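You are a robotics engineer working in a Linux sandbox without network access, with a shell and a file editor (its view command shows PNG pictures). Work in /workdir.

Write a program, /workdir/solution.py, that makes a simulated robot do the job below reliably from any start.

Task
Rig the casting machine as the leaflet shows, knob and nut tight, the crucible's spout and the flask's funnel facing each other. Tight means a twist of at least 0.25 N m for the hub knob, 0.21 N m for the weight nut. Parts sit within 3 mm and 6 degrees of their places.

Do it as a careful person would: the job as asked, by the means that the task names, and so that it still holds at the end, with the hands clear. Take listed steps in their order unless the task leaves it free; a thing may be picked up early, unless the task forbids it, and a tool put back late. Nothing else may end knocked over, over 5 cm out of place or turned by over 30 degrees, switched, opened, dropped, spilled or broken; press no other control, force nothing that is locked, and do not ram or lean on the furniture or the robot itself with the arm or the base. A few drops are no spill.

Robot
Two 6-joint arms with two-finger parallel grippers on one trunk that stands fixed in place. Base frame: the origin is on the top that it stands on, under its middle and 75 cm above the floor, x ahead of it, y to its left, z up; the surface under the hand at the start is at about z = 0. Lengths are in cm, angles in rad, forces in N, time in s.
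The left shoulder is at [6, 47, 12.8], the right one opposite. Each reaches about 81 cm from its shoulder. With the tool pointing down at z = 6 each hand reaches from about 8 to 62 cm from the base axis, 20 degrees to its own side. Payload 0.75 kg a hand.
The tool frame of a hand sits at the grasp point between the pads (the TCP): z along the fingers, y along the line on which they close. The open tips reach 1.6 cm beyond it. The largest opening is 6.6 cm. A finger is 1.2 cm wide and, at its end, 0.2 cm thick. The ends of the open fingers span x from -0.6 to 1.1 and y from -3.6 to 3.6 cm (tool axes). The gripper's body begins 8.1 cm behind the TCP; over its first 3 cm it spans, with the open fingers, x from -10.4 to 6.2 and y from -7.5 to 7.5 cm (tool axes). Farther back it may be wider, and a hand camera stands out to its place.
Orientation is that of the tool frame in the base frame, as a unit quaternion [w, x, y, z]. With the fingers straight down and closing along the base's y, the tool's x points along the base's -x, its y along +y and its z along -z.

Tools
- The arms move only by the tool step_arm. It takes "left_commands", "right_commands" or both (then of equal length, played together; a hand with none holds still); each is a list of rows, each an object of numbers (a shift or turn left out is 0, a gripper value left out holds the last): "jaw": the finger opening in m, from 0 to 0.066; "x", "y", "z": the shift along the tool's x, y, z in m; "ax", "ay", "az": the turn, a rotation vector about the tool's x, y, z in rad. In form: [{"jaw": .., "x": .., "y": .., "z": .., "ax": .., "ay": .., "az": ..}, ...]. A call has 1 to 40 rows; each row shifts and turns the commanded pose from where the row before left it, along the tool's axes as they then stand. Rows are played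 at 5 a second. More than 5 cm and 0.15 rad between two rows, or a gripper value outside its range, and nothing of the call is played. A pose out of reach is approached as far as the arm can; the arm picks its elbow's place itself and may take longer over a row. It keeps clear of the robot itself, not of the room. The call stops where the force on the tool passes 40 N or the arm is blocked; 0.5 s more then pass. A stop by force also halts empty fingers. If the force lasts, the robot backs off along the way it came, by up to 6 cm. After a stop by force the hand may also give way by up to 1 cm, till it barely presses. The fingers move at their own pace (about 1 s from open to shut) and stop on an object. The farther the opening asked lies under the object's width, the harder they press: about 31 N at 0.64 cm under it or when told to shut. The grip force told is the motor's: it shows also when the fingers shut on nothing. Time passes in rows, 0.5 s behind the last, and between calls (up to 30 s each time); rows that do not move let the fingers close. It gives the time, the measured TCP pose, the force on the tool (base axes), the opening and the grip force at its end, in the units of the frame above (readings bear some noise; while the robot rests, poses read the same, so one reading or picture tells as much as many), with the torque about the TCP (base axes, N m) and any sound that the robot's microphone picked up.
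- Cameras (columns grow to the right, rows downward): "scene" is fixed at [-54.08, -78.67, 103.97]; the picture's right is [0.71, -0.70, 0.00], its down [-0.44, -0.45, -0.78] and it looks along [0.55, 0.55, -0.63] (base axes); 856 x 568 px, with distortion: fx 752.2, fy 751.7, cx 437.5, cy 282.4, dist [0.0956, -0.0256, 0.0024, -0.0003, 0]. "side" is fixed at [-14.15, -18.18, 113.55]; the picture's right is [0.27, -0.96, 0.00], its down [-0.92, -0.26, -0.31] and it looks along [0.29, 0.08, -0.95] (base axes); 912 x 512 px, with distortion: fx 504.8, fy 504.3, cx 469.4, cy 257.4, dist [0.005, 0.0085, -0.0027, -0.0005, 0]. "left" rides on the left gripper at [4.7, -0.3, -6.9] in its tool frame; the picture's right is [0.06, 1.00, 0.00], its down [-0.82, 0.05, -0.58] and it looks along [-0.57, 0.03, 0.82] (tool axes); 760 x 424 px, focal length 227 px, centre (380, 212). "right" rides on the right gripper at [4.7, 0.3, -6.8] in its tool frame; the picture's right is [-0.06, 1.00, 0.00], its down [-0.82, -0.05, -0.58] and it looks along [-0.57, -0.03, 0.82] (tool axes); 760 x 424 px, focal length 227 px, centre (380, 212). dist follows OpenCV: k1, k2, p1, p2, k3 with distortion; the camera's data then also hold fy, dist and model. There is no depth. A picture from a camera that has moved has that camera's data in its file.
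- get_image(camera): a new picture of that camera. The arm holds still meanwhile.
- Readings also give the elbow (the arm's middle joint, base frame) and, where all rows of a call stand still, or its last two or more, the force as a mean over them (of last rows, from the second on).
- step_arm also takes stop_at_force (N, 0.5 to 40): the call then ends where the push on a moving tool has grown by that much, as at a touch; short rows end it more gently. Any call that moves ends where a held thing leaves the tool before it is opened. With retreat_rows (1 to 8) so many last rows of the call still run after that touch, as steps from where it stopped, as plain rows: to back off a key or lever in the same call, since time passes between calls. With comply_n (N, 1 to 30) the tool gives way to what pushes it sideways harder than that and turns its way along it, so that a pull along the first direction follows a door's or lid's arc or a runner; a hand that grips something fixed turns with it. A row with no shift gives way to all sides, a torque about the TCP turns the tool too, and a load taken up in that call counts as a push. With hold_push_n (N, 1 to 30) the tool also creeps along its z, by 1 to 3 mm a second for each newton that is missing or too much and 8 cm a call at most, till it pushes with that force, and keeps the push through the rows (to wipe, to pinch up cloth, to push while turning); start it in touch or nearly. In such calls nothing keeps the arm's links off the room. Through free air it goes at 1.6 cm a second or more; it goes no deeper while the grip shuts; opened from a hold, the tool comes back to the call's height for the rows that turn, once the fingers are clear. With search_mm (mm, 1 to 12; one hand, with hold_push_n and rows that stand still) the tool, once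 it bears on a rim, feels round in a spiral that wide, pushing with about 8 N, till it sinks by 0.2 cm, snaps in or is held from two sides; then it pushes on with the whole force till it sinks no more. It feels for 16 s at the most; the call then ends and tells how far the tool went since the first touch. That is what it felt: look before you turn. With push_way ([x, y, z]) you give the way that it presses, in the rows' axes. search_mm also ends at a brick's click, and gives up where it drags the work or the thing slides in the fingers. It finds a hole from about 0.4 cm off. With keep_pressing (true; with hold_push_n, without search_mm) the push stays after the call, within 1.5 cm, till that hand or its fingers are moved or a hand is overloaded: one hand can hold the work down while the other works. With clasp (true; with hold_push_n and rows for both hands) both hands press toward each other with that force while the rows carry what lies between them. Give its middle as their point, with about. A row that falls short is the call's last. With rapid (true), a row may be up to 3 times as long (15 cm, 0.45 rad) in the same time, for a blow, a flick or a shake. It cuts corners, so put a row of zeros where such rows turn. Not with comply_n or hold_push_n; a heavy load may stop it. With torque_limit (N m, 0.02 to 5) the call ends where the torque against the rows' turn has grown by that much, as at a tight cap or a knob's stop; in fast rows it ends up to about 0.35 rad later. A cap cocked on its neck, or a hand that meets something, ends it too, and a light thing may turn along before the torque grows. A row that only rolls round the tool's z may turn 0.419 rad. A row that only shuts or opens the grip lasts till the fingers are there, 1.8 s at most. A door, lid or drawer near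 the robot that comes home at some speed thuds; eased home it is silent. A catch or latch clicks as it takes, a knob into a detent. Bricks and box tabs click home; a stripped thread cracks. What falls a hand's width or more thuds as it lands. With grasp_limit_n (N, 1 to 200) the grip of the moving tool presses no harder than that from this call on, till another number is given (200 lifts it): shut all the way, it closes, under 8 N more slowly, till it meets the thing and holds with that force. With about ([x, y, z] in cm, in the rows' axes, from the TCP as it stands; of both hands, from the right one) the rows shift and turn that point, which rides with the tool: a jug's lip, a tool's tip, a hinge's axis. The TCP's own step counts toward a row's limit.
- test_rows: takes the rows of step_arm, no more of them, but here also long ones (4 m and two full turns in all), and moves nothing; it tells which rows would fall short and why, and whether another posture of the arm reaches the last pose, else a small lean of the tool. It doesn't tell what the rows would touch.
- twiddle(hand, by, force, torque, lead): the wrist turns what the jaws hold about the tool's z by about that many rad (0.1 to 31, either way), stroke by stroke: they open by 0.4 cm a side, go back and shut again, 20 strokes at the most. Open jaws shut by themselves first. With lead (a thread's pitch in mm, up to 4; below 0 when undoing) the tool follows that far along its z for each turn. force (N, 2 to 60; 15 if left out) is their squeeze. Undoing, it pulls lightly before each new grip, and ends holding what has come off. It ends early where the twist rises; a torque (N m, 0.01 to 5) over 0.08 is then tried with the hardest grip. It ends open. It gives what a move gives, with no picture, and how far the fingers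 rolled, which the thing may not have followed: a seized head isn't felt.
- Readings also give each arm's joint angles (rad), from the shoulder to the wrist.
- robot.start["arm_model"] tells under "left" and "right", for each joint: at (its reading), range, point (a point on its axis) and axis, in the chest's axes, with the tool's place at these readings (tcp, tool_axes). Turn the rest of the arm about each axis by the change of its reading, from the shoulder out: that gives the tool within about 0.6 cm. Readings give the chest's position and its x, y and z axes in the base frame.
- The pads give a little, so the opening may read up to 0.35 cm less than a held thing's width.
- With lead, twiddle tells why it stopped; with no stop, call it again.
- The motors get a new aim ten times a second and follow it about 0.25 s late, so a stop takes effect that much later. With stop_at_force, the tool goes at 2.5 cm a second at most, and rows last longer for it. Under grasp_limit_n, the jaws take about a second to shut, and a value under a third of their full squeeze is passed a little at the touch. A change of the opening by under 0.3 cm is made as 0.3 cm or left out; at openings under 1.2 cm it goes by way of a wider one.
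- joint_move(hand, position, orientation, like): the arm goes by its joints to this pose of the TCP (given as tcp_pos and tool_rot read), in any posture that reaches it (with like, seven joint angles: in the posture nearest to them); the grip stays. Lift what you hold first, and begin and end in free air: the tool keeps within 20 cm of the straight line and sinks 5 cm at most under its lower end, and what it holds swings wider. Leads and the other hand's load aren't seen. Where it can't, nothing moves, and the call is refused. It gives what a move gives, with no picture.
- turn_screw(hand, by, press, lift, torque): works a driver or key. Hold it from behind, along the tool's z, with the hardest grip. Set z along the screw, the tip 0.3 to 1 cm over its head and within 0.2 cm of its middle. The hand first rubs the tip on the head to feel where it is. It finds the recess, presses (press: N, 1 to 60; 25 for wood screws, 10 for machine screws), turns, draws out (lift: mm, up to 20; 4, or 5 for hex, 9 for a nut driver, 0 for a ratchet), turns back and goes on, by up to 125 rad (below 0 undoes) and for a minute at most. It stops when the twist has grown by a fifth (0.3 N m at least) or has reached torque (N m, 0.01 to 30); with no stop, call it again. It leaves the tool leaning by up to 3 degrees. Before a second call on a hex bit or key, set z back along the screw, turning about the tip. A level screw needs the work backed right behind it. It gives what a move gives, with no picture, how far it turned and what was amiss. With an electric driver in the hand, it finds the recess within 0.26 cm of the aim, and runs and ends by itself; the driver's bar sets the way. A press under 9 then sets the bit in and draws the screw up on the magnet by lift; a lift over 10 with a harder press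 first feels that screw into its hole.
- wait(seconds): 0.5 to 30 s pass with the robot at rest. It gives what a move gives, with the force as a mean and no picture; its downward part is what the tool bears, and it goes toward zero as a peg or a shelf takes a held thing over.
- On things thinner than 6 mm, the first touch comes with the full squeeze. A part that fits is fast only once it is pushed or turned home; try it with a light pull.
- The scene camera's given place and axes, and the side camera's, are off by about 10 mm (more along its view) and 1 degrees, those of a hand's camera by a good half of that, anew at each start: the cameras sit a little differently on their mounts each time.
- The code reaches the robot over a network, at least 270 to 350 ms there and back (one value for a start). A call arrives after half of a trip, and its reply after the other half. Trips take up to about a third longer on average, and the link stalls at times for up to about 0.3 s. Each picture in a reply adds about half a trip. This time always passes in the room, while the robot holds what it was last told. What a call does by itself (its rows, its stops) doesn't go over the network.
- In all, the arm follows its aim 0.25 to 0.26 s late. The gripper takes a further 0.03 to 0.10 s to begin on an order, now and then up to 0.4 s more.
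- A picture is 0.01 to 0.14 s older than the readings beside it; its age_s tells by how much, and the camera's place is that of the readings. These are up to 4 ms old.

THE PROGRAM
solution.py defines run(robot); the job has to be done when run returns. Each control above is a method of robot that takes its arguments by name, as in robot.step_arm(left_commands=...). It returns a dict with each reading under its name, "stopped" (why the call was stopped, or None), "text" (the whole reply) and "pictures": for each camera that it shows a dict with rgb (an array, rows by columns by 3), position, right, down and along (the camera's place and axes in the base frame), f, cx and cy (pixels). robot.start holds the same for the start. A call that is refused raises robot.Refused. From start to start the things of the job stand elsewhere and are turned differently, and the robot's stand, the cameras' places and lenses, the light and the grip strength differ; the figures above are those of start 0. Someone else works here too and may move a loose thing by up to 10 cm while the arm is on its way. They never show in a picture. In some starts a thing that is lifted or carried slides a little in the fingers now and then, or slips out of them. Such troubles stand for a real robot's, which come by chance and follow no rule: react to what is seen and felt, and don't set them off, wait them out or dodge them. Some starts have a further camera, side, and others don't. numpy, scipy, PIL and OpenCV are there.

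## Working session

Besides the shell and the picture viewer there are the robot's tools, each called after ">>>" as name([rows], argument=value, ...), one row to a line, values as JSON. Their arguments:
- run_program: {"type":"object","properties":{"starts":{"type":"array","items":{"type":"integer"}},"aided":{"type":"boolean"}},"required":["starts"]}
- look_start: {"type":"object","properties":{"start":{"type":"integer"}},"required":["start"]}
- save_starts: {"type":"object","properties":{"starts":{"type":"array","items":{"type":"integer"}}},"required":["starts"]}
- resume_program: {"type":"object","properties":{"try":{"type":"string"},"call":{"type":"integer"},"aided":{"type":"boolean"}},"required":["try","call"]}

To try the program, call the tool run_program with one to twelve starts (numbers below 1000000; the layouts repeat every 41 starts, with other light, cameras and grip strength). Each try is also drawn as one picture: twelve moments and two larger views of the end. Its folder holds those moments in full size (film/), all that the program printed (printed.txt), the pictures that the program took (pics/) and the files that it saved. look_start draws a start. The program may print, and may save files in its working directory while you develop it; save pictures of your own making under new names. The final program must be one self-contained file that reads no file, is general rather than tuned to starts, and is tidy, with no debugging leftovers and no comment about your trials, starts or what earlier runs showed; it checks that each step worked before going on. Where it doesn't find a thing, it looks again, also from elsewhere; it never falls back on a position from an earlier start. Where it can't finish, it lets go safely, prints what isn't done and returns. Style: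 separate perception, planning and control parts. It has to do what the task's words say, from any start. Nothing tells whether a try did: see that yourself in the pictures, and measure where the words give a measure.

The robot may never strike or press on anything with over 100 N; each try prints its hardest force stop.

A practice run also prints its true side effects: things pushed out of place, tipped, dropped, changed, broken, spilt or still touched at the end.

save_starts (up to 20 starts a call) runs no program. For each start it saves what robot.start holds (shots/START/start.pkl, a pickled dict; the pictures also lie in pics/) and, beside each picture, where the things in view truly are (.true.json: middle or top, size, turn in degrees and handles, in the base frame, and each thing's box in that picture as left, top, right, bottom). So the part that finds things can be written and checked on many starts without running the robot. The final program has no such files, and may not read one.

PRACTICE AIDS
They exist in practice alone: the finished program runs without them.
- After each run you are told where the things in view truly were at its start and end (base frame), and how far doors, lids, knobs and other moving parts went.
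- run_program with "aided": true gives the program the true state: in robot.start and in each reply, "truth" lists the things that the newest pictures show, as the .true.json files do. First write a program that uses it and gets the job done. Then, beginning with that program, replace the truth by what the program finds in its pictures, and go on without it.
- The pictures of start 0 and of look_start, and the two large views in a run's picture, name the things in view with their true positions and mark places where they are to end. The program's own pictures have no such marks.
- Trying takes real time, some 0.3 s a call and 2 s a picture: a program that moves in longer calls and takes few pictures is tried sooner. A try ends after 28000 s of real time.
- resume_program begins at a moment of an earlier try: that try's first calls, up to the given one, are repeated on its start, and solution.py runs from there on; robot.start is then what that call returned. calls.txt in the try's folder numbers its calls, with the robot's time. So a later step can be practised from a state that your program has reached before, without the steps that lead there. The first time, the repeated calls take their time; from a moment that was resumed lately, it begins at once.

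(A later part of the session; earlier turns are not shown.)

```bash
cd /workdir && cat src/q_hand.py src/p_arm.py
```

```text
class Hand(Arm):
    """What one arm does with the parts.

    load is the thing that it holds, hold that thing's pose in the tool's frame, and aloft tells that nothing else bears it.
    """

    SWEEP = 2.65

    def __init__(self, robot, side):
        super().__init__(robot, side)
        self.scene, self.load, self.hold, self.hold_known, self.aloft = None, None, None, False, False
        self.sign, self.parked = (1 if side == "left" else -1), False

    def look(self):
        """Takes a shot, and finds in it how the load lies in the fingers."""
        shot = Shot(self.picture(), self.eye, self.q, round(self.gap, 1))
        if self.load:
            self.check_grip()
            holds = [self.hold] if self.hold_known else [self.hold, GRIPS[self.load.kind].squared(self.hold)]
            fit = fit_held(self.scene, self.load, shot, holds, self.hold_known)
            if fit.support < 0.35:
                raise Trouble("the %s does not show in the fingers" % self.load.kind.name)
            self.hold, self.hold_known, self.load.pose = fit.pose, True, shot.tool @ fit.pose
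            shot.blockers.append((self.load.shape, inverse(self.eye.mount) @ self.hold))
        self.scene.watch(shot)
        return shot

    def check_grip(self):
        if not -0.9 < self.gap - GRIPS[self.load.kind].width < 0.55:
            raise Trouble("the fingers do not hold the %s squarely" % self.load.kind.name)

    def grip(self, squeeze=200):
        self.send([], 0.0, 2, grasp_limit_n=squeeze)

    def open(self, gap):
        self.send([], gap, 2)

    def travel(self, goal, gap=None):
        """Goes to a pose by a way that keeps clear of everything known."""
        load = (self.load.shape, self.hold) if self.load else None
        poses = route(self.kin, self.tool, goal, self.scene.obstacles([self.load]), max(self.gap, gap or 0), load)
        if poses is None:
            raise Trouble("the %s arm has no free way" % self.side)
        self.parked = False
        self.follow(self.joints_along(poses), gap)

    def park(self):
        if not self.parked:
            self.travel(tool_pose([28, 45 * self.sign, 30], 0), self.OPEN)
            self.parked = True

    def withdraw(self, by):
        self.retreat(-self.tool[:3, 2], by, 1.2)

    def pick(self, thing, way, rise):
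        """Looks at a thing twice on the way down to it, takes it and lifts it; tells whether it was there."""
        grip = GRIPS[thing.kind]

        def grasp(back=0.0):
            return backed(thing.pose @ grip.poses[way], back)

        self.travel(pulled_in(self.kin, grasp(grip.standoff + 5), grasp(grip.standoff)), grip.opening)
        if not fit_loose(self.scene, thing, self.look(), 0.8):
            return False
        self.approach(grasp(grip.standoff), grasp(grip.standoff + 1))
        if not fit_loose(self.scene, thing, self.look(), 0.3):
            return False
        self.approach(grasp(), grasp(grip.standoff))
        D("at grasp", mmdeg(difference(self.tool, grasp())), state(self))
        if (inverse(self.tool) @ grasp())[2, 3] > 0.55:
            raise Trouble("the fingers do not get down to the %s" % thing.kind.name)
        self.load, self.hold, self.hold_known = thing, inverse(self.tool) @ thing.pose, False
        self.hold[1, 3] -= apply(self.hold, grip.at)[1]
        self.grip(grip.squeeze)
        D("closed", state(self))
        self.check_grip()
        if rise:
            self.lift(rise)
        self.look()
        return True

    def lift(self, by):
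        self.aloft = True
        self.retreat(Z, by, 0.7)

    def carry(self, where):
        """The tool's pose that has the load at where."""
        return where @ inverse(self.hold)

    def press(self, start, way, farthest, force=3.5):
        """Goes a way from a pose, in short stages, until it meets a force."""
        free = self.force @ way
        for stage in np.array_split(np.arange(0.1, farthest + 0.1, 0.1), max(1, round(farthest / 0.35))):
            self.follow(self.joints_along([shifted(start, gone * way) for gone in stage]), rest=3, touching=True)
            behind = stage[-1] - (self.tool[:3, 3] - start[:3, 3]) @ way
            D("  press %.2f behind %.2f" % (stage[-1], behind), mmdeg(difference(self.tool, start)), state(self))
            if behind > 0.9 or behind > 0.15 and free - self.force @ way > force:
                return

    def steer(self, goal, force, guided=False):
        """Lowers the load to a point by the shoulder, in steps so small that no joint trembles; tells whether it met a force.

        Unless something guides the load, the wrist keeps it over that point.
        """
        free, slack = self.force[2], (self.tool @ self.hold)[2, 3] - goal[2] + 0.8
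        for count in range(60):
            tool, jacobian = self.kin.forward(self.q)
            lever = tool[:3, :3] @ self.hold[:3, 3]
            miss = (goal - tool[:3, 3] - lever) * [not guided, not guided, 1]
            D("  steer", np.round(10 * miss, 1), state(self))
            if miss[2] > -0.02 or self.force[2] - free > force or slack < 0:
                break
            down = 0.1 * (np.linalg.norm(miss[:2]) < 0.04 + 0.001 * count or miss[2] > -0.3)
            change, slack = np.zeros(6), slack - down
            change[[1, 3, 4]] = np.linalg.solve((carried(lever) @ jacobian)[:3, [1, 3, 4]],
                                                np.r_[np.clip(0.6 * miss[:2], -0.08, 0.08), -down])
            self.push([self.aim + change / 2, self.aim + change])
        return miss[2] <= -0.02

    def let_go(self):
        grip, self.load.pose, self.load, self.aloft = GRIPS[self.load.kind], self.tool @ self.hold, None, False
        self.relax()
        self.open(max(grip.opening, self.gap + 0.8))
        self.withdraw(grip.standoff + 1.5)

    def set_down(self, where):
        """Stands the load on the table."""
        self.travel(self.carry(lifted(where, 2.0)))
        with contextlib.suppress(Trouble):
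            self.look()
        self.approach(self.carry(lifted(where, 0.8)), self.carry(lifted(where, 1.6)))
        self.press(self.tool, -Z, self.tool[2, 3] - self.carry(where)[2, 3] + 0.7, force=3.0)
        self.let_go()

    def sight(self, shaky=False):
        """Takes a shot and finds the machine in it."""
        shot = self.look()
        if not fit_machine(self.scene, shot, shaky):
            raise Trouble("the machine does not show")
        return shot

    def enter(self, step, target):
        """Brings the load over its place by eye, and lowers it until it is guided; target() gives that place."""
        def over(height):
            return lifted(target() @ pose(-step.shove * X), step.entry + height)

        for height in (1.2, 0.65, 0.65, 0.65):
            goal = self.carry(over(height))
            self.approach(goal, self.kin.forward(self.dipped(self.kin.solve(goal, self.q), -0.7))[0])
            self.sight()
            miss = difference(over(0.6), self.load.pose) * [1, 1, 1, 1, 1, step.period > 0]
            D("hover", mmdeg(miss), state(self))
            if np.all(abs(miss) < [0.25, 0.25, 0.35, 0.015, 0.015, 0.015]):
                break
        if self.steer(over(-0.4)[:3, 3], 2.5):
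            D("touched", mmdeg(difference(self.tool @ self.hold, over(0))), state(self))
            self.shake()
            self.steer(over(-0.4)[:3, 3], 1.5, guided=True)
        self.sight()
        D("entered", mmdeg(difference(self.load.pose, over(0))), state(self))
        return self.load.pose[2, 3] < over(-0.15)[2, 3] and angle_between(self.load.pose[:3, 2], target()[:3, 2]) < 0.1

    def wobble(self, place, lean, way):
        """Rocks the load round its axis while bearing down on it ever more, until it sinks."""
        free, depth = self.force[2], 0.0
        for phases in np.split(np.arange(1, 97) * np.pi / 12, 12):
            depths = depth + np.linspace(0, 0.08, 9)[1:] * (self.force[2] - free < 4.5)
            poses = [self.carry(nudged(place, np.r_[0, 0, -down, lean * min(phase, 1) * np.array([np.cos(phase), way * np.sin(phase)]), 0]))
                     for phase, down in zip(phases, depths)]
            self.follow(self.joints_along(poses), rest=1, touching=True)
            depth = depths[-1]
            D("  wobble %.2f" % depth, mmdeg(difference(self.tool @ self.hold, place)), state(self))
            if place[2, 3] - (self.tool @ self.hold)[2, 3] > 0.25:
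                return

    def seat(self, step, target):
        """Slides the load down to its place, rocking it where it sticks; a threaded one goes as far as its thread."""
        def upright():
            place = target() @ pose(-step.shove * X, turn(-step.nose * Y))
            return pose([*place[:2, 3], self.load.pose[2, 3]], place[:3, :3])

        if np.linalg.norm(difference(self.load.pose, upright())[3:]) > 0.05:
            self.move(self.carry(upright()), touching=True)
        for attempt in range(5):
            if attempt:
                self.wobble(upright(), step.rock * (0.9 + 0.1 * attempt), (-1) ** attempt)
                self.sight()
            self.press(self.carry(upright()), -Z, self.load.pose[2, 3] - target()[2, 3] + 0.7)
            self.sight()
            D("lowered", mmdeg(difference(self.load.pose, target())), state(self))
            if self.load.pose[2, 3] - target()[2, 3] < (step.entry - 0.25 if step.twist else 0.25):
                return
        raise Trouble("the %s sticks on its way down" % step.kind.name)

    def mount(self, step, target):
        """Brings the load to its place, or on down if it has entered already, and lets go of it there."""
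        if self.aloft:
            over = self.carry(lifted(target() @ pose(-3 * step.shove * X), step.entry + 2.0))
            self.travel(pulled_in(self.kin, lifted(over, 1.0), over))
        self.sight()
        for _ in range(5):
            if not self.aloft or self.enter(step, target):
                break
            self.lift(target()[2, 3] + step.entry + 1.5 - self.load.pose[2, 3])
            self.sight()
        else:
            raise Trouble("the %s does not go onto its place" % step.kind.name)
        self.aloft = False
        self.seat(step, target)
        if step.shove:
            self.relax()
            self.press(self.tool, target()[:3, 0], step.shove + 0.7, force=5.0)
        if step.twist:
            self.screw(step, target)
        self.let_go()

    def rolling(self, axis, angle, pace, sink=0.0):
        """The postures in which the tool turns clockwise about a body's z axis, pace a row, and sinks along it."""
        shares = np.linspace(0, 1, int(abs(angle) / pace) + 2)[1:]
        return self.joints_along([axis @ pose(-s * sink * Z, turn(-s * angle * Z)) @ inverse(axis) @ self.tool for s in shares])

    def regrip(self, step, target, roll):
        """Lets go of a threaded part, rolls the wrist back to an angle, and takes the part anew by eye."""
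        part, grip, self.load = self.load, GRIPS[step.kind], None

        def grasp():
            place = lifted(target(), max(part.pose[2, 3] - target()[2, 3], 0.0)) @ grip.poses[0, 0]
            return target() @ pose(rotation=turn(heading(self.tool[:3, 0]) * Z - heading(place[:3, 0]) * Z)) @ inverse(target()) @ place

        self.open(grip.opening + 0.3)
        self.move(backed(grasp(), 0.3), step=0.5, rest=3)
        self.follow(self.rolling(target(), self.roll - roll, 0.12))
        shot = self.sight(shaky=True)
        if not fit_mounted(self.scene, part, [shot], lifted(target(), part.pose[2, 3] - target()[2, 3])):
            raise Trouble("the %s does not show on its thread" % step.kind.name)
        self.approach(grasp(), backed(grasp(), 0.6))
        D("regrip height %.2f" % (part.pose[2, 3] - target()[2, 3]), mmdeg(difference(self.tool, grasp())))
        self.load, self.hold = part, inverse(self.tool) @ part.pose
        self.grip()
        self.check_grip()

    def twist(self, target, angle, pace, torque):
        """Turns a threaded part on by an angle; tells whether its torque grew by so much on the way."""
        postures = self.rolling(target(), angle, pace, THREAD * angle)
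        stop = self.send(list(self.aims_for(postures)), rest=0, torque_limit=torque)
        D("twist", state(self), stop, mmdeg(difference(self.tool, self.kin.forward(postures[-1])[0])))
        if stop and "torque" not in stop:
            raise Trouble("the %s arm was held up (%s)" % (self.side, stop))
        return bool(stop)

    def screw(self, step, target):
        """Runs a threaded part down its thread stroke by stroke, and tightens it."""
        for _ in range(20):
            roll = self.roll
            met = self.twist(target, roll + self.SWEEP, 0.12, 0.12)
            self.load.pose = lifted(self.load.pose, -THREAD * (roll - self.roll))
            seated = met and self.load.pose[2, 3] - target()[2, 3] < 0.2
            self.regrip(step, target, np.clip(self.roll + 0.5, -1, 2.0) if seated else self.SWEEP)
            if seated:
                break
        else:
            raise Trouble("the %s does not run down its thread" % step.kind.name)
        for margin in (0.1, 0.1, 0.07, 0.05, 0.03, 0.03):
            if self.twist(target, 0.6, 0.03, step.twist + margin):
                return
            self.regrip(step, target, np.clip(self.roll + 0.5, -1, 2.0))
        raise Trouble("the %s does not get tight" % step.kind.name)


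# ======================================================================================
# Control
# ======================================================================================

class Trouble(Exception):
    """Something did not go as planned."""


class Arm:
    """Moves one arm, making up for the sag and the friction of its soft joints.

    Each joint trails its motor's aim by an amount that depends on the way it last moved, so
    the aim is led by that amount.
    """

    OPEN, PLAY, RUN_UP = 6.6, 0.001, 0.007

    def __init__(self, robot, side):
        self.robot, self.side = robot, side
        self.model = Kinematics(robot.start, side)
        self.read(robot.start)
        self.ways = np.zeros(6)
        self.aim = self.q + self.lead(self.q)
        picture = robot.start["pictures"][side]
        axes = Rotation.from_matrix(np.column_stack([picture[key] for key in ("right", "down", "along")])).as_matrix()
        self.eye = Eye(self.model, inverse(self.model.forward(self.q)[0]) @ pose(picture["position"], axes))

    @property
    def kin(self):
        return self.eye.kin

    @property
    def tool(self):
        return self.kin.forward(self.q)[0]

    @property
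    def roll(self):
        """How far the wrist is rolled; it falls as the tool turns clockwise."""
        return self.model.wrist_angles(self.model.forward(self.q)[0])[1]

    def picture(self):
        return self.robot.get_image(camera=self.side)["pictures"][self.side]

    def read(self, reply):
        """Notes the readings; the joints read coarsely, so the tool's position serves to refine them."""
        self.reply = reply
        q = np.array(reply[self.side + "_joint angles"])[Kinematics.JOINTS]
        tool, slopes = self.model.forward(q)
        slopes, rest = slopes[:3], reply[self.side + "_tcp_pos"] - tool[:3, 3]
        self.q = q + slopes.T @ np.linalg.solve(slopes @ slopes.T + 80 * np.eye(3), rest)
        self.gap = reply[self.side + "_finger_gap"]
        self.force = np.array(reply.get(self.side + "_mean force", reply[self.side + "_contact_force"]))

    def lead(self, q):
        """How far each motor's aim leads its joint."""
        load = np.clip(q[1] + 0.15, -0.3, 0.6)
        sag = np.array([0, -13 - 11 * load, -7, 0, -3, 0])
        return 1e-3 * (sag + self.ways * np.array([4.5, 7 + 8 * load, 7, 2.2, 2.0, 6.0]))

    def joints_along(self, poses):
        if self.kin.leeway(np.array(poses)).min() < min(0, self.kin.leeway(self.tool)) - 0.5:
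            raise Trouble("the %s arm does not reach that far" % self.side)
        return list(itertools.accumulate(poses, lambda q, t: self.kin.solve(t, q), initial=self.q))[1:]

    def aims_for(self, postures):
        """The aims that lead the joints through the postures; notes the way that each joint last turns in them."""
        mark = self.aim - self.lead(self.q)
        for q in postures:
            self.ways = np.where((abs(q - mark) > self.PLAY) & ((q - mark) * self.ways <= 0), np.sign(q - mark), self.ways)
            mark = np.where((q - mark) * self.ways > 0, q, mark)
            yield q + self.lead(q)

    @staticmethod
    def rows(step):
        """A step in the tool's frame as rows that are short enough."""
        shift, rotvec = step[:3, 3], rotvec_of(step)
        count = int(max(np.linalg.norm(shift) / 4.8, np.linalg.norm(rotvec) / 0.148)) + 1
        return [dict(zip(("x", "y", "z", "ax", "ay", "az"),
                         map(float, np.r_[turn(-rotvec * i / count) @ shift / 100, rotvec] / count)))
                for i in range(count)]

    def send(self, aims, gap=None, rest=4, **options):
        """Gives the motors their aims one after the other; tells why that ended early, if it did."""
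        aims = [self.aim, *aims]
        poses = [self.model.forward(aim)[0] for aim in aims]
        rows = [row for a, b in zip(poses, poses[1:]) for row in self.rows(inverse(a) @ b)] or [{}]
        if gap is not None:
            rows[0]["jaw"] = float(min(gap, self.OPEN)) / 100
        rows = [row or {"x": 0.0} for row in rows + [{}] * rest]
        for first in range(0, len(rows), 40):
            try:
                self.read(self.robot.step_arm(**{self.side + "_commands": rows[first:first + 40]}, **options))
            except self.robot.Refused as refusal:
                return str(refusal)
            if self.reply["stopped"] or "out of reach" in self.reply["text"]:
                self.aim, self.ways = self.q, np.zeros(6)
                return self.reply["stopped"] or "out of reach"
        self.aim = aims[-1]
        return ""

    def follow(self, postures, gap=None, rest=4, touching=False):
        """Leads the joints through the postures; if they end in free air, that tells where the motors aim."""
        stop = self.send(list(self.aims_for(postures)), gap, rest)
        if stop:
            raise Trouble("the %s arm was held up (%s)" % (self.side, stop))
        if not touching:
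            self.aim = self.q + self.lead(self.q)

    def relax(self):
        """Aims the motors at where the joints are, so that the tool pushes no more."""
        self.ways = np.zeros(6)
        self.send([self.q + self.lead(self.q)], rest=2)

    def move(self, goal, step=3.0, **options):
        """Moves the tool along a straight line, at step cm a row."""
        self.follow(self.joints_along(self.kin.path(self.tool, goal, step, 0.105)), **options)

    def retreat(self, way, by, step):
        """Moves the tool a way by a distance, or as far as the arm's reach allows."""
        for distance in np.arange(by, 0, -0.5):
            goal = shifted(self.tool, distance * way)
            if self.kin.leeway(goal) > min(0, self.kin.leeway(self.tool)):
                return self.move(goal, step)

    def approach(self, goal, start, **options):
        """Comes to goal slowly by way of start, so that each joint arrives from the same side every time."""
        first = self.joints_along(self.kin.path(self.tool, start, 1.5, 0.105))
        last = self.kin.solve(goal, first[-1])
        swept = last - first[-1]
        ways = np.where(swept < -self.PLAY / 2, -1, 1)
        extra = ways * shortfall(ways * swept, self.RUN_UP)
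        count = int(np.linalg.norm(goal[:3, 3] - start[:3, 3]) / 0.8) + 3
        shares = 1 - np.linspace(1, 0, count + 1) ** 1.5
        line = self.joints_along([nudged(start, s * difference(goal, start)) for s in shares])
        self.follow(first[:-1] + [line[0] - extra] + [q - (1 - s) * extra for q, s in zip(line, shares)], **options)

    def push(self, aims, rest=2):
        """Sends aims as they are."""
        stop = self.send(aims, rest=rest)
        if stop:
            raise Trouble("the %s arm was held up (%s)" % (self.side, stop))

    def shake(self):
        """Swings the tool a little to and fro in several directions, by the wrist alone."""
        roll, nod = 0.012 * np.eye(6)[3] / np.sin(self.kin.wrist_angles(self.tool)[0]), 0.012 * np.eye(6)[4]
        self.push([self.aim + share * way for way in (nod, roll, 0.7 * (nod + roll), 0.7 * (nod - roll))
                   for share in (0.5, 1, 0.5, 0, -0.5, -1, -0.5, 0)])

    def dipped(self, q, depth):
        """The posture in which the shoulder alone has lowered the tool by depth."""
        return q - np.eye(6)[1] * depth / self.kin.forward(q)[1][2, 1]
```

```bash
cd /workdir && cat src/l_plan.py
```

```text
# ======================================================================================
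# Planning
# ======================================================================================

TURNS = np.arange(24) * np.pi / 12
PITCHES, ROLLS = np.radians([(pitch, roll) for roll in (0, -7, 7, -14, 14) for pitch in (0, -15, 15, -28, 28, -37, 37, -44, 44)]
                            + [(way * pitch, 0) for pitch in (60, 75, 90, 112, 134) for way in (-1, 1)]).T
FLATTEST = np.radians(44)
STEEP = abs(PITCHES) > FLATTEST + 0.1
UNFIT = 1e3
LENS = np.array([4.7, 0, -6.9, 1])


def least(costs):
    return tuple(map(int, np.unravel_index(np.argmin(costs), costs.shape)))


class Grip:
    """The ways to hold a kind of part: a table of tool poses in its frame, by lean and by turn.

    The pads meet the part at the point at, with the tips staying at the height floor or over it.
    They lie square on it at the given turns (in steps of TURNS, and opposite to them) and with no
    roll; at the turns askew, or rolled by up to roll, they hold it well enough to set it down
    elsewhere. From standoff farther back the tips are clear of it.
    """

    def __init__(self, kind, at, floor, width, turns=range(12), askew=(), roll=0.0, standoff=2.5, squeeze=200):
        self.kind, self.at, self.width, self.standoff, self.squeeze = kind, np.array(at, float), width, standoff, squeeze
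        self.opening = min(width + 1.2, 6.6)
        self.poses = np.array([[pose(self.at, turn(angle * Z)) @ grasp for angle in TURNS]
                               for grasp in map(self.grasp, PITCHES, ROLLS, itertools.repeat(self.at[2] - floor))])
        self.costs = np.add.outer(np.where(abs(ROLLS) > roll, UNFIT, 25 * abs(ROLLS)),
                                  [0 if i % 12 in turns else 7 if i % 12 in askew else UNFIT for i in range(len(TURNS))])
        usable = self.costs < UNFIT
        self.costs[usable] += UNFIT * (HAND.clearance(lifted(self.poses[usable], 50), cKDTree(kind.shape.skin + 50 * Z)) < 0.6)
        self.square = self.costs == 0

    def grasp(self, pitch, roll, depth):
        depth -= 0.53 * abs(np.sin(pitch)) + self.opening / 2 * abs(np.sin(roll))
        inset = np.clip(depth / np.cos(pitch), 0.2, 1.6)
        inset, rise = (inset, max(0.0, inset * np.cos(pitch) - depth)) if abs(pitch) < FLATTEST + 0.1 else (0.4, 0.0)
        return pose(rise * Z, FINGERS_DOWN @ turn(roll * X) @ turn(pitch * Y)) @ pose([-PAD, 0, inset - 1.6])

    def nearest(self, hold, among=True):
        """The way of holding that is most like a hold (the part's pose in the tool's frame)."""
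        return least(np.where(among, -np.einsum("...ij,ji", self.poses[..., :3, :3], hold[:3, :3]), UNFIT))

    def squared(self, hold):
        """A hold as it is once the pads have turned the part square to them and drawn it to their middle."""
        across = hold[:3, :3] @ self.poses[self.nearest(hold, self.square)][:3, 1]
        contact = apply(hold, self.at)
        return pose(contact * [1, 0, 1], turn(swing(across, Y))) @ pose(-contact) @ hold


GRIPS = {grip.kind: grip for grip in (
    Grip(BAR, (BAR_BALANCE, 0, 0.7), 0.2, 3.6, turns=[0], roll=0.13),
    Grip(WASHER, (0, 0, 0.5), 0.2, 3.0),
    Grip(KNOB, (0, 0, 1.5), 0.35, 4.0, standoff=3.0),
    Grip(WEIGHT, (0, 0, 0.8), 0.3, 4.6),
    Grip(NUT, (0, 0, 1.1), 0.25, 3.0),
    Grip(CARRIAGE, (0, 0, 0.6), 0.2, 4.8, turns=[0, 6], askew=[1, 5, 7, 11], standoff=2.8),
    Grip(CRADLE, (0, 0, 1.6), 0.6, 5.2, turns=[0], askew=[1, 11], roll=0.25, standoff=3.2),
    Grip(FLASK, (0, 0, 0), -0.6, 5.0, turns=[0], roll=0.25, standoff=4.2),
    Grip(CRUCIBLE, (0, 0, 3.65), 2.5, 4.85, turns=[0, 1, 2, 10, 11], askew=[3, 9], roll=0.13, squeeze=15),
    Grip(ROD, (0, 0, 9.2), 8.3, 1.4, standoff=2.8))}


class Step:
    """One step of the leaflet: a part goes down to a place on its carrier, and meets it entry above that.

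    twist is the torque that makes it tight, shove the way that it is pushed last, nose the angle by
    which its hole has to lead on the way down lest it lock, rock the angle by which it is rocked where
    it sticks, and slack how far off it may seem to rest.
    """

    def __init__(self, kind, carrier, place, entry, twist=0.0, shove=0.0, nose=0.0, rock=0.06, slack=0.28):
        self.kind, self.carrier, self.place, self.entry = kind, carrier, np.array(place, float), entry
        self.twist, self.shove, self.nose, self.rock, self.slack = twist, shove, nose, rock, slack
        self.period = 2 * np.pi if kind is FLASK else kind.period
        self.ways = GRIPS[kind].square & (PITCHES == 0 if twist else ~STEEP)[:, None]

    def target(self, carrier, angle=0.0):
        return carrier @ pose(self.place, turn(angle * Z))


def on_spindle(kind, z, **more):
    return Step(kind, BASE, (0, 0, z), SPINDLE_TOP - z, **more)


def on_stud(kind, z, **more):
    return Step(kind, BAR, (STUD, 0, z), STUD_TOP - z, **more)


STEPS = [on_spindle(BAR, HUB_TOP, nose=0.008, rock=0.036, slack=0.42),
         on_spindle(WASHER, HUB_TOP + BAR_THICKNESS),
         on_spindle(KNOB, HUB_TOP + BAR_THICKNESS + 0.8, twist=0.25),
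         *(on_stud(WEIGHT, BAR_THICKNESS + 1.4 * i) for i in range(WEIGHT.count)),
         on_stud(NUT, BAR_THICKNESS + 1.4 * WEIGHT.count, twist=0.21),
         Step(CARRIAGE, BAR, (CARRIAGE_AT, 0, BAR_THICKNESS), 0.8),
         Step(CRADLE, BAR, (CRADLE_AT, 0, BAR_THICKNESS), 0.8),
         Step(FLASK, BAR, (PLATE_AT - 0.03 - FLASK_END, 0, BAR_THICKNESS + 3.62), 0.5, shove=0.55),
         Step(CRUCIBLE, BAR, (CARRIAGE_AT, 0, BAR_THICKNESS + 0.9), 0.9),
         Step(ROD, BASE, (*SOCKET, 0.8), SOCKET_TOP - 0.8)]


def shortfall(gap, wanted):
    return np.maximum(wanted - gap, 0)


def grasp_costs(kins, grip, tools, obstacles, rise, wanted=True):
    """How awkward it is for each arm to hold a part at the wanted tool poses, to let go and to lift it by rise."""
    stages = tools, backed(tools, grip.standoff), lifted(tools, rise)
    leeway = np.array([np.min([kin.leeway(stage) for stage in stages], axis=0) for kin in kins])
    costs = np.where(wanted & (leeway > 0.1) & (tools[..., 2, 2] < -0.55), shortfall(leeway, 2.0), UNFIT)
    chosen = costs.min(axis=0) < UNFIT
    if chosen.any():
        tips, body = (np.min([shape.clearance(stage[chosen], obstacles) for stage in stages], axis=0)
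                      for shape in (finger_sweep(grip.width, grip.opening), HAND))
        costs[:, chosen] += 2 * shortfall(tips, 0.5) + 40 * shortfall(tips, 0.08) + 2 * shortfall(body, 1.6) + 15 * shortfall(body, 0.5)
    return costs + 2 * np.arccos(np.clip(-tools[..., 2, 2], -1, 1)) ** 2


def by_turn(costs):
    """A table of grasp costs as it would be with the part turned by each of TURNS."""
    return np.array([np.roll(costs, -k, axis=2) for k in range(len(TURNS))])


def hidden_from(cameras, spots, bodies):
    """For each of the cameras, the share of the spots that the bodies hide from it."""
    return np.mean([np.any([shape.hides(apply(inverse(where), spot), apply(inverse(where), cameras)) for shape, where in bodies], axis=0)
                    for spot in spots], axis=0)


def blindness(step, target, bodies):
    """For each way of holding, the share of a step's entry that the bodies hide from the hand's camera."""
    hover = lifted(target, step.entry + 0.6)
    lenses = (hover @ GRIPS[step.kind].poses @ LENS)[..., :3]
    return hidden_from(lenses.reshape(-1, 3), hover[:3, 3] + lattice((0.7, 0.7, 0), 0.7), bodies).reshape(lenses.shape[:2])


def mount_costs(kins, step, target, obstacles, bodies):
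    """grasp_costs at a step's place, each way of holding taking the best of the turns at which the part fits there.

    Also gives that turn.
    """
    grip = GRIPS[step.kind]
    costs = grasp_costs(kins, grip, target @ grip.poses, obstacles, step.entry + 2.0, step.ways) + (abs(np.sign(PITCHES)) + 4 * PITCHES ** 2)[:, None]
    costs += 12 * blindness(step, target, bodies)
    if step.twist:
        costs += np.array([0.3 * shortfall(kin.wrist_angles(target @ grip.poses)[1], 0) for kin in kins])
    stride = max(1, round(step.period / TURNS[1]))
    options = by_turn(costs)[::stride]
    return options.min(axis=0), TURNS[::stride][options.argmin(axis=0)]


class Move:
    """One carry: an arm takes a thing in one way (lean, turn), and mounts it at an angle or sets it down at a spot."""

    def __init__(self, cost, thing, choice, angle=None, spot=None):
        self.cost, self.thing, self.choice, self.angle, self.spot = cost, thing, choice, angle, spot
        self.arm, self.way = choice[0], choice[1:]


def cheapest(moves):
    return min(moves, key=lambda move: move.cost)


class Planner:
    """Chooses which arm carries which part where."""

    RELAY = 4.0

    def __init__(self, scene):
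        self.scene, self.setbacks = scene, {}

    @property
    def kins(self):
        return [eye.kin for eye in self.scene.eyes]

    def pending(self, kind=None):
        return [step for step in STEPS if step not in self.scene.mounted and kind in (None, step.kind)]

    def target(self, step, angle=0.0):
        bar = self.scene.mounted.get(STEPS[0])
        carrier = self.scene.base.pose if step.carrier is BASE else bar.pose if bar else self.target(STEPS[0])
        return step.target(carrier, angle)

    def future(self, until=None):
        """The bodies that will have been mounted before a step, or at the end."""
        return [(step.kind.shape, self.target(step)) for step in itertools.takewhile(lambda step: step is not until, self.pending())]

    def turn_at(self, step, where, period):
        """The turn of a part at where against a step's place, to the nearest period."""
        angle = heading((inverse(self.target(step)) @ where)[:3, 0])
        return period * round(angle / period) if period else angle

    def place_for(self, step, thing):
        """A step's place, turned so that it looks the same and comes nearest to how a thing lies."""
        return self.target(step, self.turn_at(step, thing.pose, thing.kind.period))

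    def offset(self, step, where):
        """How far a part at where lies from a step's place."""
        return difference(where, self.target(step, self.turn_at(step, where, step.period)))

    def uppermost(self):
        """The steps done on whose parts no other lies."""
        done = [step for step in STEPS if step in self.scene.mounted]
        return [step for i, step in enumerate(done)
                if all(np.linalg.norm((self.target(step) - self.target(later))[:2, 3]) > 1.5 for later in done[i + 1:])]

    def guided(self, step, where):
        """Whether a part at where has entered a step's place, and only has to go home."""
        off = self.offset(step, where)
        return (np.hypot(*off[:2]) < 0.3 + step.shove and -0.3 < off[2] < step.entry - 0.1
                and np.hypot(*off[3:5]) < 0.15 and abs(off[5]) < (0.6 if step.kind is BAR else 0.12))

    def seated(self, step, where):
        off = self.offset(step, where)
        return np.linalg.norm(off[:3]) < step.slack and np.linalg.norm(off[3:]) < (0.09 if step.period else 0.2)

    def rise(self, thing):
        """How far a thing has to be lifted to be free."""
        return max([3.0] + [self.target(step)[2, 3] + step.entry + 1.5 - thing.pose[2, 3] for step in STEPS
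                            if np.linalg.norm((self.target(step) - thing.pose)[:2, 3]) < 1.5])

    def note_setback(self, move):
        """Makes the ways of taking a thing that are like a failed one dearer."""
        likeness = np.outer(np.exp(-np.hypot(PITCHES - PITCHES[move.way[0]], ROLLS - ROLLS[move.way[0]]) / 0.3),
                            np.exp(-abs(wrap(TURNS - TURNS[move.way[1]])) / 0.5))
        self.setbacks.setdefault(move.thing.kind, np.zeros((len(self.kins), *likeness.shape)))[move.arm] += 2 * likeness

    def pick_costs(self, thing, gone=(), more=()):
        """grasp_costs where a thing lies, with some other things gone and more bodies there."""
        grip, gone = GRIPS[thing.kind], [thing, *gone]
        costs = grasp_costs(self.kins, grip, thing.pose @ grip.poses, self.scene.obstacles(gone, more), self.rise(thing), grip.costs < UNFIT)
        over = [apply(other.pose, other.shape.skin) for other in self.scene.loose() if other not in gone]
        over += [apply(where, shape.skin) for shape, where in more] + [[-9 * Z]]
        lift = thing.shape.clearance(np.array([lifted(thing.pose, by) for by in (1, 2, 3)]), cKDTree(np.vstack(over))).min()
        return costs + grip.costs + self.setbacks.get(thing.kind, 0) + 15 * (lift < -0.25)

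    def mount_costs(self, step, thing):
        """mount_costs for a thing as they will be when its step comes."""
        future = self.future(step)
        earlier = [other for other in self.scene.loose() if other is thing or self.order(other) < STEPS.index(step)]
        return mount_costs(self.kins, step, self.target(step), self.scene.obstacles(earlier, future), self.scene.bodies(earlier) + future)

    def order(self, thing):
        """The number of the last step that may take a thing."""
        return max(i for i, step in enumerate(STEPS) if step.kind is thing.kind)

    def choose(self, step):
        """The next carry on the way to a step."""
        moves = []
        for thing in self.scene.loose(step.kind):
            picks, (mounts, angles) = self.pick_costs(thing), self.mount_costs(step, thing)
            if self.guided(step, thing.pose):
                angle = self.turn_at(step, thing.pose, step.period)
                choice = least(picks + (mounts if step.kind is BAR else UNFIT * ~step.ways))
                return Move(picks[choice], thing, choice, angle=angle)
            choice = least(picks + mounts)
            moves.append(Move((picks + mounts)[choice], thing, choice, angle=angles[choice]))
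            if moves[-1].cost > picks.min() + mounts.min() + self.RELAY:
                moves.append(self.relay(thing, picks, mounts))
        return step is STEPS[0] and self.rescue() or self.unblocked(cheapest(moves))

    def rescue(self):
        """A carry that takes a part from where the rigged machine would stand in the hand's way, if there is one."""
        for thing in self.scene.loose():
            earlier = [other for other in self.scene.loose() if self.order(other) < self.order(thing)]
            then = self.pick_costs(thing, earlier, self.future(STEPS[self.order(thing)])).min()
            if then > self.RELAY and then > self.pick_costs(thing, earlier).min() + self.RELAY:
                move = self.unblocked(self.aside(thing))
                D("  rescue", thing.kind.name, "%.1f %.1f" % (then, move.cost), move.thing.kind.name)
                if move.cost < then:
                    return move
        return None

    def unblocked(self, move, depth=2):
        """A move, or one that first takes away a part that hinders it."""
        thing, moves = move.thing, [move]
        near = [other for other in self.scene.loose() if other is not thing
                and np.linalg.norm(other.middle - thing.middle) < other.shape.ball[1] + thing.shape.ball[1] + 8]
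        if depth and move.cost > self.RELAY and near:
            hindered, free = self.pick_costs(thing).min(), self.pick_costs(thing, near).min()
            for other in near if hindered > free + self.RELAY else ():
                gain = max(hindered - self.pick_costs(thing, [other]).min(),
                           0.5 * (self.pick_costs(thing, set(near) - {other}).min() - free))
                if gain > self.RELAY:
                    moves.append(self.unblocked(self.aside(other), depth - 1))
                    moves[-1].cost += move.cost - gain
        return cheapest(moves)

    def aside(self, thing, picks=None):
        """The best carry of a thing to a free spot, from where it can be mounted later."""
        mounts = self.mount_costs(self.pending(thing.kind)[0], thing)[0]
        return self.relay(thing, self.pick_costs(thing) if picks is None else picks, mounts - mounts.min())

    def resting_place(self, arm, thing, hold):
        """A free spot for what an arm holds."""
        picks = np.full((len(self.kins), *GRIPS[thing.kind].costs.shape), UNFIT)
        picks[arm][GRIPS[thing.kind].nearest(hold)] = 0
        return self.aside(thing, picks).spot

    def spots(self, thing, obstacles, arms):
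        """Free spots on the table for a thing, within reach of the given arms; the handiest first."""
        top = cv2.erode(self.scene.top.astype(np.uint8), np.ones((25, 25))) > 0
        spots = np.pad(Plan.SPOTS[::5, ::5][top[::5, ::5]], ((0, 0), (0, 1)))
        room = cKDTree(obstacles.data[:, :2]).query(spots[:, :2])[0] - thing.kind.patch[1] / 2
        tools = np.array([[tool_pose(spot + 5 * Z, heading(spot - kin.shoulder)) for spot in spots] for kin in self.kins])
        leeway = np.min([self.kins[arm].leeway(tools[arm]) for arm in arms], axis=0)
        costs = (shortfall(room, 7) + 10 * shortfall(room, 2.5) + 2 * shortfall(leeway, 4) + 0.3 * shortfall(spots[:, 0], 18)
                 + 0.02 * np.linalg.norm(spots - thing.core, axis=1))
        for _ in range(6):
            yield spots[np.argmin(costs)]
            costs[np.linalg.norm(spots - spots[np.argmin(costs)], axis=1) < 5] = np.inf

    def relay(self, thing, picks, onward):
        """The best carry to a free spot, given the costs of the picks here and of what follows a pick there."""
        grip, obstacles, moves = GRIPS[thing.kind], self.scene.obstacles([thing], self.future()), []
        level = pose(-grip.at * [1, 1, 0] - thing.shape.lowest(np.eye(3)) * Z)
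        leans = np.any(picks < picks.min() + 3, axis=(0, 2)) | np.any(onward < onward.min() + 3, axis=(0, 2))
        for spot in self.spots(thing, obstacles, {least(picks)[0], least(onward)[0]}):
            places = np.array([pose(spot, turn(angle * Z)) @ level for angle in TURNS])
            there = by_turn(grasp_costs(self.kins, grip, places[0] @ grip.poses, obstacles, 3.0, leans[:, None]))
            room = thing.shape.clearance(lifted(places, 1.5), obstacles)
            first, second = picks + there, (there + onward).min(axis=(1, 2, 3)) + 20 * shortfall(room, 1.4)
            k = np.argmin(first.min(axis=(1, 2, 3)) + second)
            moves.append(Move(first[k].min() + second[k] + self.RELAY, thing, least(first[k]), spot=places[k]))
        return cheapest(moves + list(self.rightings(thing, picks, obstacles)))

    def rightings(self, thing, picks, obstacles):
        """Carries that stand a toppled thing on a free spot: near enough upright to fall so, or else on its side."""
        grip = GRIPS[thing.kind]
        for lean in np.flatnonzero(STEEP & (picks.min(axis=(0, 2)) < UNFIT)):
            (arm, way), pitch = least(picks[:, lean]), PITCHES[lean]
            left = abs(pitch) - FLATTEST if abs(pitch) < 1.4 else np.pi / 2
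            rotation = turn(np.sign(pitch) * -left * Y) @ turn(-TURNS[way] * Z)
            level = pose(-rotation @ grip.at * [1, 1, 0] - thing.shape.lowest(rotation) * Z, rotation)
            spot = next(self.spots(thing, obstacles, [arm]))
            places = np.array([pose(spot, turn(angle * Z)) @ level for angle in TURNS])
            there = grasp_costs(self.kins, grip, places @ grip.poses[lean, way], obstacles, 3.0)[arm]
            yield Move(picks[arm, lean, way] + there.min() + self.RELAY * (2 + 2 * left), thing, (arm, lean, way), spot=places[there.argmin()])


def viewpoints(eye, point, obstacles, bodies, toward=None):
    """Tool poses from which the hand camera sees a point from nearby and past the bodies, the best first.

    With toward they see either end of a flask that lies that way, at a slant.
    """
    ahead = (7, 10) if toward is not None else (-1, 4)
    tools = np.array([tool_pose(point + turn(yaw * Z) @ [-by, side, up], yaw) for yaw in TURNS for by in ahead
                      for side in (-8, 0, 8) for up in (7, 11, 16)])
    tools = tools[eye.kin.leeway(tools) > 0.5]
    if not len(tools):
        return []
    room = np.min([shape.clearance(tools, obstacles) for shape in (HAND, finger_sweep(0.0, 7.0))], axis=0)
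    cameras = (tools @ eye.mount)[:, :3, 3]
    seen = np.einsum("ni,nij->nj", unit(point - cameras), tools[:, :3, :3])
    behind = (np.arctan2(-seen[:, 0], seen[:, 2]) > 0.4) & (abs(seen[:, 1]) > 0.1)
    costs = 0.1 * np.linalg.norm(cameras - point, axis=1)
    if toward is None:
        costs += 2 * hidden_from(cameras, [point], bodies)
    else:
        slant = unit(cameras - point) @ toward
        ends = [hidden_from(cameras, point + way * FLASK_END * toward + [-1.2 * Z, Z], bodies) for way in (1, -1)]
        costs += 8 * shortfall(abs(slant), 0.65) + 3 * np.where(slant > 0, *ends)
    return [tools[i] for i in np.argsort(costs) if room[i] > 2.5 and not behind[i]]


def pulled_in(kin, tool, safe):
    """A pose near tool that the arm reaches about as well as the pose safe.

    It is drawn toward or pushed away from the shoulder for that, and if need be toward safe.
    """
    margin = min(0.5, kin.leeway(safe))
    for share in (0, 0.3, 0.6):
        near = shifted(tool, share * (safe - tool)[:3, 3])
        out = kin.wrist(near) - kin.shoulder
        fence = min(kin.fences, key=lambda normal: out @ normal)
        near = shifted(near, shortfall(out @ fence, margin + 0.1) * fence)
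        out = unit((out - fence * (out @ fence) * (out @ fence < 3)) * [1, 1, 0])
        options = np.array([shifted(near, by * out) for by in sorted(np.arange(-25, 15, 0.5), key=abs)])
        options = options[kin.leeway(options) >= margin]
        if len(options):
            return options[0]
    return safe


def detours(kin, start, goal):
    """Lists of poses to pass on the way from start to goal, with the height that they keep; the shortest first."""
    yield [], 0
    for back, height, radius in itertools.product((0, 5, 10), (12, 16, 20, 24, 28), (None, 40, 30)):
        first = pulled_in(kin, backed(start, back), start)
        stops = [pulled_in(kin, lifted(end, max(height - end[2, 3], 0)), end) for end in (first, goal)]
        if radius:
            middle = kin.path(*stops, 3.0, 0.1)
            middle = middle[len(middle) // 2]
            out = (kin.wrist(middle) - kin.shoulder) * [1, 1, 0]
            stops.insert(1, shifted(middle, radius * unit(out) - out))
        yield [first, *stops], height


def route(kin, start, goal, obstacles, gap, load=None):
    """The best of some ways between two poses that keep the hand and its load (shape, pose) clear; None if all would touch."""
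    bodies = [(HAND, np.eye(4)), (finger_sweep(0.0, float(np.ceil(gap))), np.eye(4))] + ([load] if load else [])

    def room(poses):
        return np.min([shape.clearance(poses @ local, obstacles) for shape, local in bodies], axis=0)

    wanted = min(2.5, *(room(np.array([start, goal])) - 0.05))
    best, best_cost = None, np.inf
    for stops, height in detours(kin, start, goal):
        toll = 0.02 * height * bool(load)
        if toll > best_cost - 0.1:
            continue
        legs = zip([start] + stops, stops + [goal])
        poses = np.array([t for a, b in legs if np.abs(a - b).max() > 1e-3 for t in kin.path(a, b, 2.5, 0.105)] or [goal])
        strain = shortfall(kin.leeway(poses), min(0, kin.leeway(start))).max()
        if strain < 0.4:
            ends = np.min([np.linalg.norm(poses[:, :3, 3] - end[:3, 3], axis=1) for end in (start, goal)], axis=0)
            gaps = room(poses)
            cost = shortfall(gaps, np.minimum(wanted + 0.25 * ends, 2.5)).max() + 5 * strain + toll
            if cost < best_cost - 0.1 and gaps.min() > min(wanted - 0.3, 0.3):
                best, best_cost = poses, cost
    D("route %.2f" % best_cost, None if best is None else len(best), goal[:3, 3])
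    return best
```

```bash
cd /workdir
cat offdet.py; cat build.py; cat x_dev.py; cat lg.sh
```

```text
from off import *
import sys,resource
for s in map(int,sys.argv[1:]) if len(sys.argv)>1 else RUNS:
    t0=time.time(); d=load('010_start%d'%s); eyes,shots=shots_of(d); T=all_truth(d)
    for E in eyes.values(): E.find_table_tint([v for v in shots if v.eye is E])
    S=Scene(list(eyes.values())); sh=S.find_base(shots); S.find_top(shots)
    print(s,'base',S.base.pose[:2,3],'%.0f'%np.degrees(heading(S.base.pose[:3,0])),[shots.index(v) for v in sh],'%.1fs'%(time.time()-t0))
    for k in range(3):
        new=S.find_parts(shots,S.missing(),SLIGHT,TOPPLED if k else [])
        if not new and k: break
        S.refine(shots)
        S.missing() and print('   missing',[k.name for k in S.missing()],'%.1fs'%(time.time()-t0))
    out=[]
    for th in S.things[1:]:
        t,e=truth_of(T,th.kind,th.pose); F=fit_edges(best_views(shots,th.middle,5),th.shape,th.pose,[.1]*3+[.1]*3,S.bodies([th]),reaches=(2,))
        dy=wrap((heading(th.pose[:3,0])-np.radians(t['yaw']))*2*np.pi/th.kind.period)*th.kind.period/2/np.pi if th.kind.period and t else 0
        bad=e>0.9 or abs(dy)>0.05 or (th.kind is not FLASK and abs(np.degrees(tilt(th.pose))-t['tilt'])>4)
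        out.append('%s%s %.2f'%('!!' if bad else '',th.kind.name.split()[-1][:5],F.support)+(' e%.1f dy%.0f tilt%.0f/%s'%(e,np.degrees(dy),np.degrees(tilt(th.pose)),t and t['tilt']) if bad else ''))
    print('   ',', '.join(out),'%.0fs'%(time.time()-t0))
    t1=time.time(); H=clutter(shots,S.things,S.top); print('  clutter %.1fs'%(time.time()-t1))
    im=cv2.applyColorMap((np.sqrt(H/27)*255).astype(np.uint8),cv2.COLORMAP_TURBO); im[H==0]=40
    for th in S.things:
        ij=((apply(th.pose,th.shape.skin)[:,:2]-Plan.LOW)/Plan.PITCH).round().astype(int).clip(0,np.array(H.shape)-1); im[ij[:,0],ij[:,1]]=im[ij[:,0],ij[:,1]]//2+127
    cv2.imwrite('/tmp/h%d.png'%s,cv2.resize(im[::-1,::-1],None,fx=2,fy=2,interpolation=0))
print(resource.getrusage(0).ru_maxrss/1e3)
import sys,glob
src=''.join(open(f).read() for f in sorted(glob.glob('/workdir/src/*.py')))
open('/workdir/lib.py','w').write(src+'\nD=mmdeg=state=TRUTH=lambda *a: None\n')
for f in sys.argv[1:]: src+='\n\n'+open(f).read()
open('/workdir/solution.py','w').write(src)
import pickle, time, os, traceback, sys
np.set_printoptions(precision=2,suppress=True,linewidth=170)
class EndOfRecord(BaseException): pass
def records(folder):
    with open(folder+'/record.pkl','rb') as f:
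        while True:
            try: yield pickle.load(f)
            except EOFError: return
class Refused(Exception): pass
class Proxy:
    """records the replies; can replay the first calls of an earlier record"""
    def __init__(self,robot,folder=None,upto=10**9,record=True):
        self.robot=robot; self.n=0; self.upto=upto if folder else 0; self.truth={}; self.last=None
        self.Refused=robot.Refused if robot else Refused
        self.old=records(folder) if folder else None
        self.start=next(self.old) if folder else dict(robot.start)
        self.f=open('record.pkl','wb') if record else None
        self.save(self.start); self.note(self.start)
    def save(self,x):
        if self.f: pickle.dump(x,self.f); self.f.flush()
    def note(self,r):
        self.last=r
        if r.get('truth'): self.truth=r['truth']
    def __getattr__(self,name):
        def call(**kw):
            self.n+=1
            if self.n<=self.upto:
                try: oname,okw,r=next(self.old)
                except StopIteration: raise EndOfRecord()
                if oname!=name: print('REPLAY MISMATCH',self.n,oname,name); raise EndOfRecord()
            else:
                if self.robot is None: raise EndOfRecord()
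                try: r=dict(getattr(self.robot,name)(**kw))
                except self.robot.Refused as e: r=dict(refused=str(e))
            self.save((name,kw,r))
            if 'refused' in r: raise self.Refused(r['refused'])
            self.note(r); return r
        return call
PROXY=None; LOGF=sys.stdout
def D(*a):
    if PROXY.n>=PROXY.upto or PROXY.robot is None: print('[%d]'%PROXY.n,*a,flush=True,file=LOGF)
def mmdeg(d): return np.round(d*[10,10,10,57.3,57.3,57.3],1)
def run(robot):
    global PROXY,LOGF
    LOGF=open('log.txt','w')
    cfg=open('/workdir/resume.txt').read().split() if os.path.exists('/workdir/resume.txt') and 'arm_model' not in robot.start or robot.start['clock']>0.5 else []
    PROXY=Proxy(robot,'/workdir/runs/'+cfg[0],int(cfg[1])) if cfg else Proxy(robot)
    t0=time.process_time()
    try: main(PROXY)
    except Exception: traceback.print_exc(file=LOGF); print(traceback.format_exc()[-200:])
    import resource
    print('calls',PROXY.n,'cpu %.0f'%(time.process_time()-t0),'MB',resource.getrusage(0).ru_maxrss//1024)

def state(A): return 'gap %.2f/%.0f F %s Tz %.2f j5 %.2f'%(A.gap,A.reply[A.side+'_finger_force'],np.round(A.force,1),A.reply[A.side+'_ft_torque'][2],A.q[5])
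def TRUTH(thing):
    c=[t for t in PROXY.truth if thing.kind.name.split()[-1] == t['name'].split()[-1].replace('counter','')]
    if not c: return ''
    t=min(c,key=lambda t:np.linalg.norm(thing.middle-t['centre'])); return 'truth',t['centre'],t['yaw'],t['tilt']
#!/bin/bash
# lg.sh RUN [pattern] : short log
grep -v -E "travel|route|  spout|  wobble|  held|  machine|  press|  steer|  loose|  mounted|  funnel|closed|at grasp|^ +(File|try|~|\^)|^    " runs/$1/log.txt | sed -E 's/ +/ /g; s/\[ /[/g; s/stopped in row ([0-9]+).*asked[^[]*/TORQUE(\1) /' | cut -c1-${2:-150}
```

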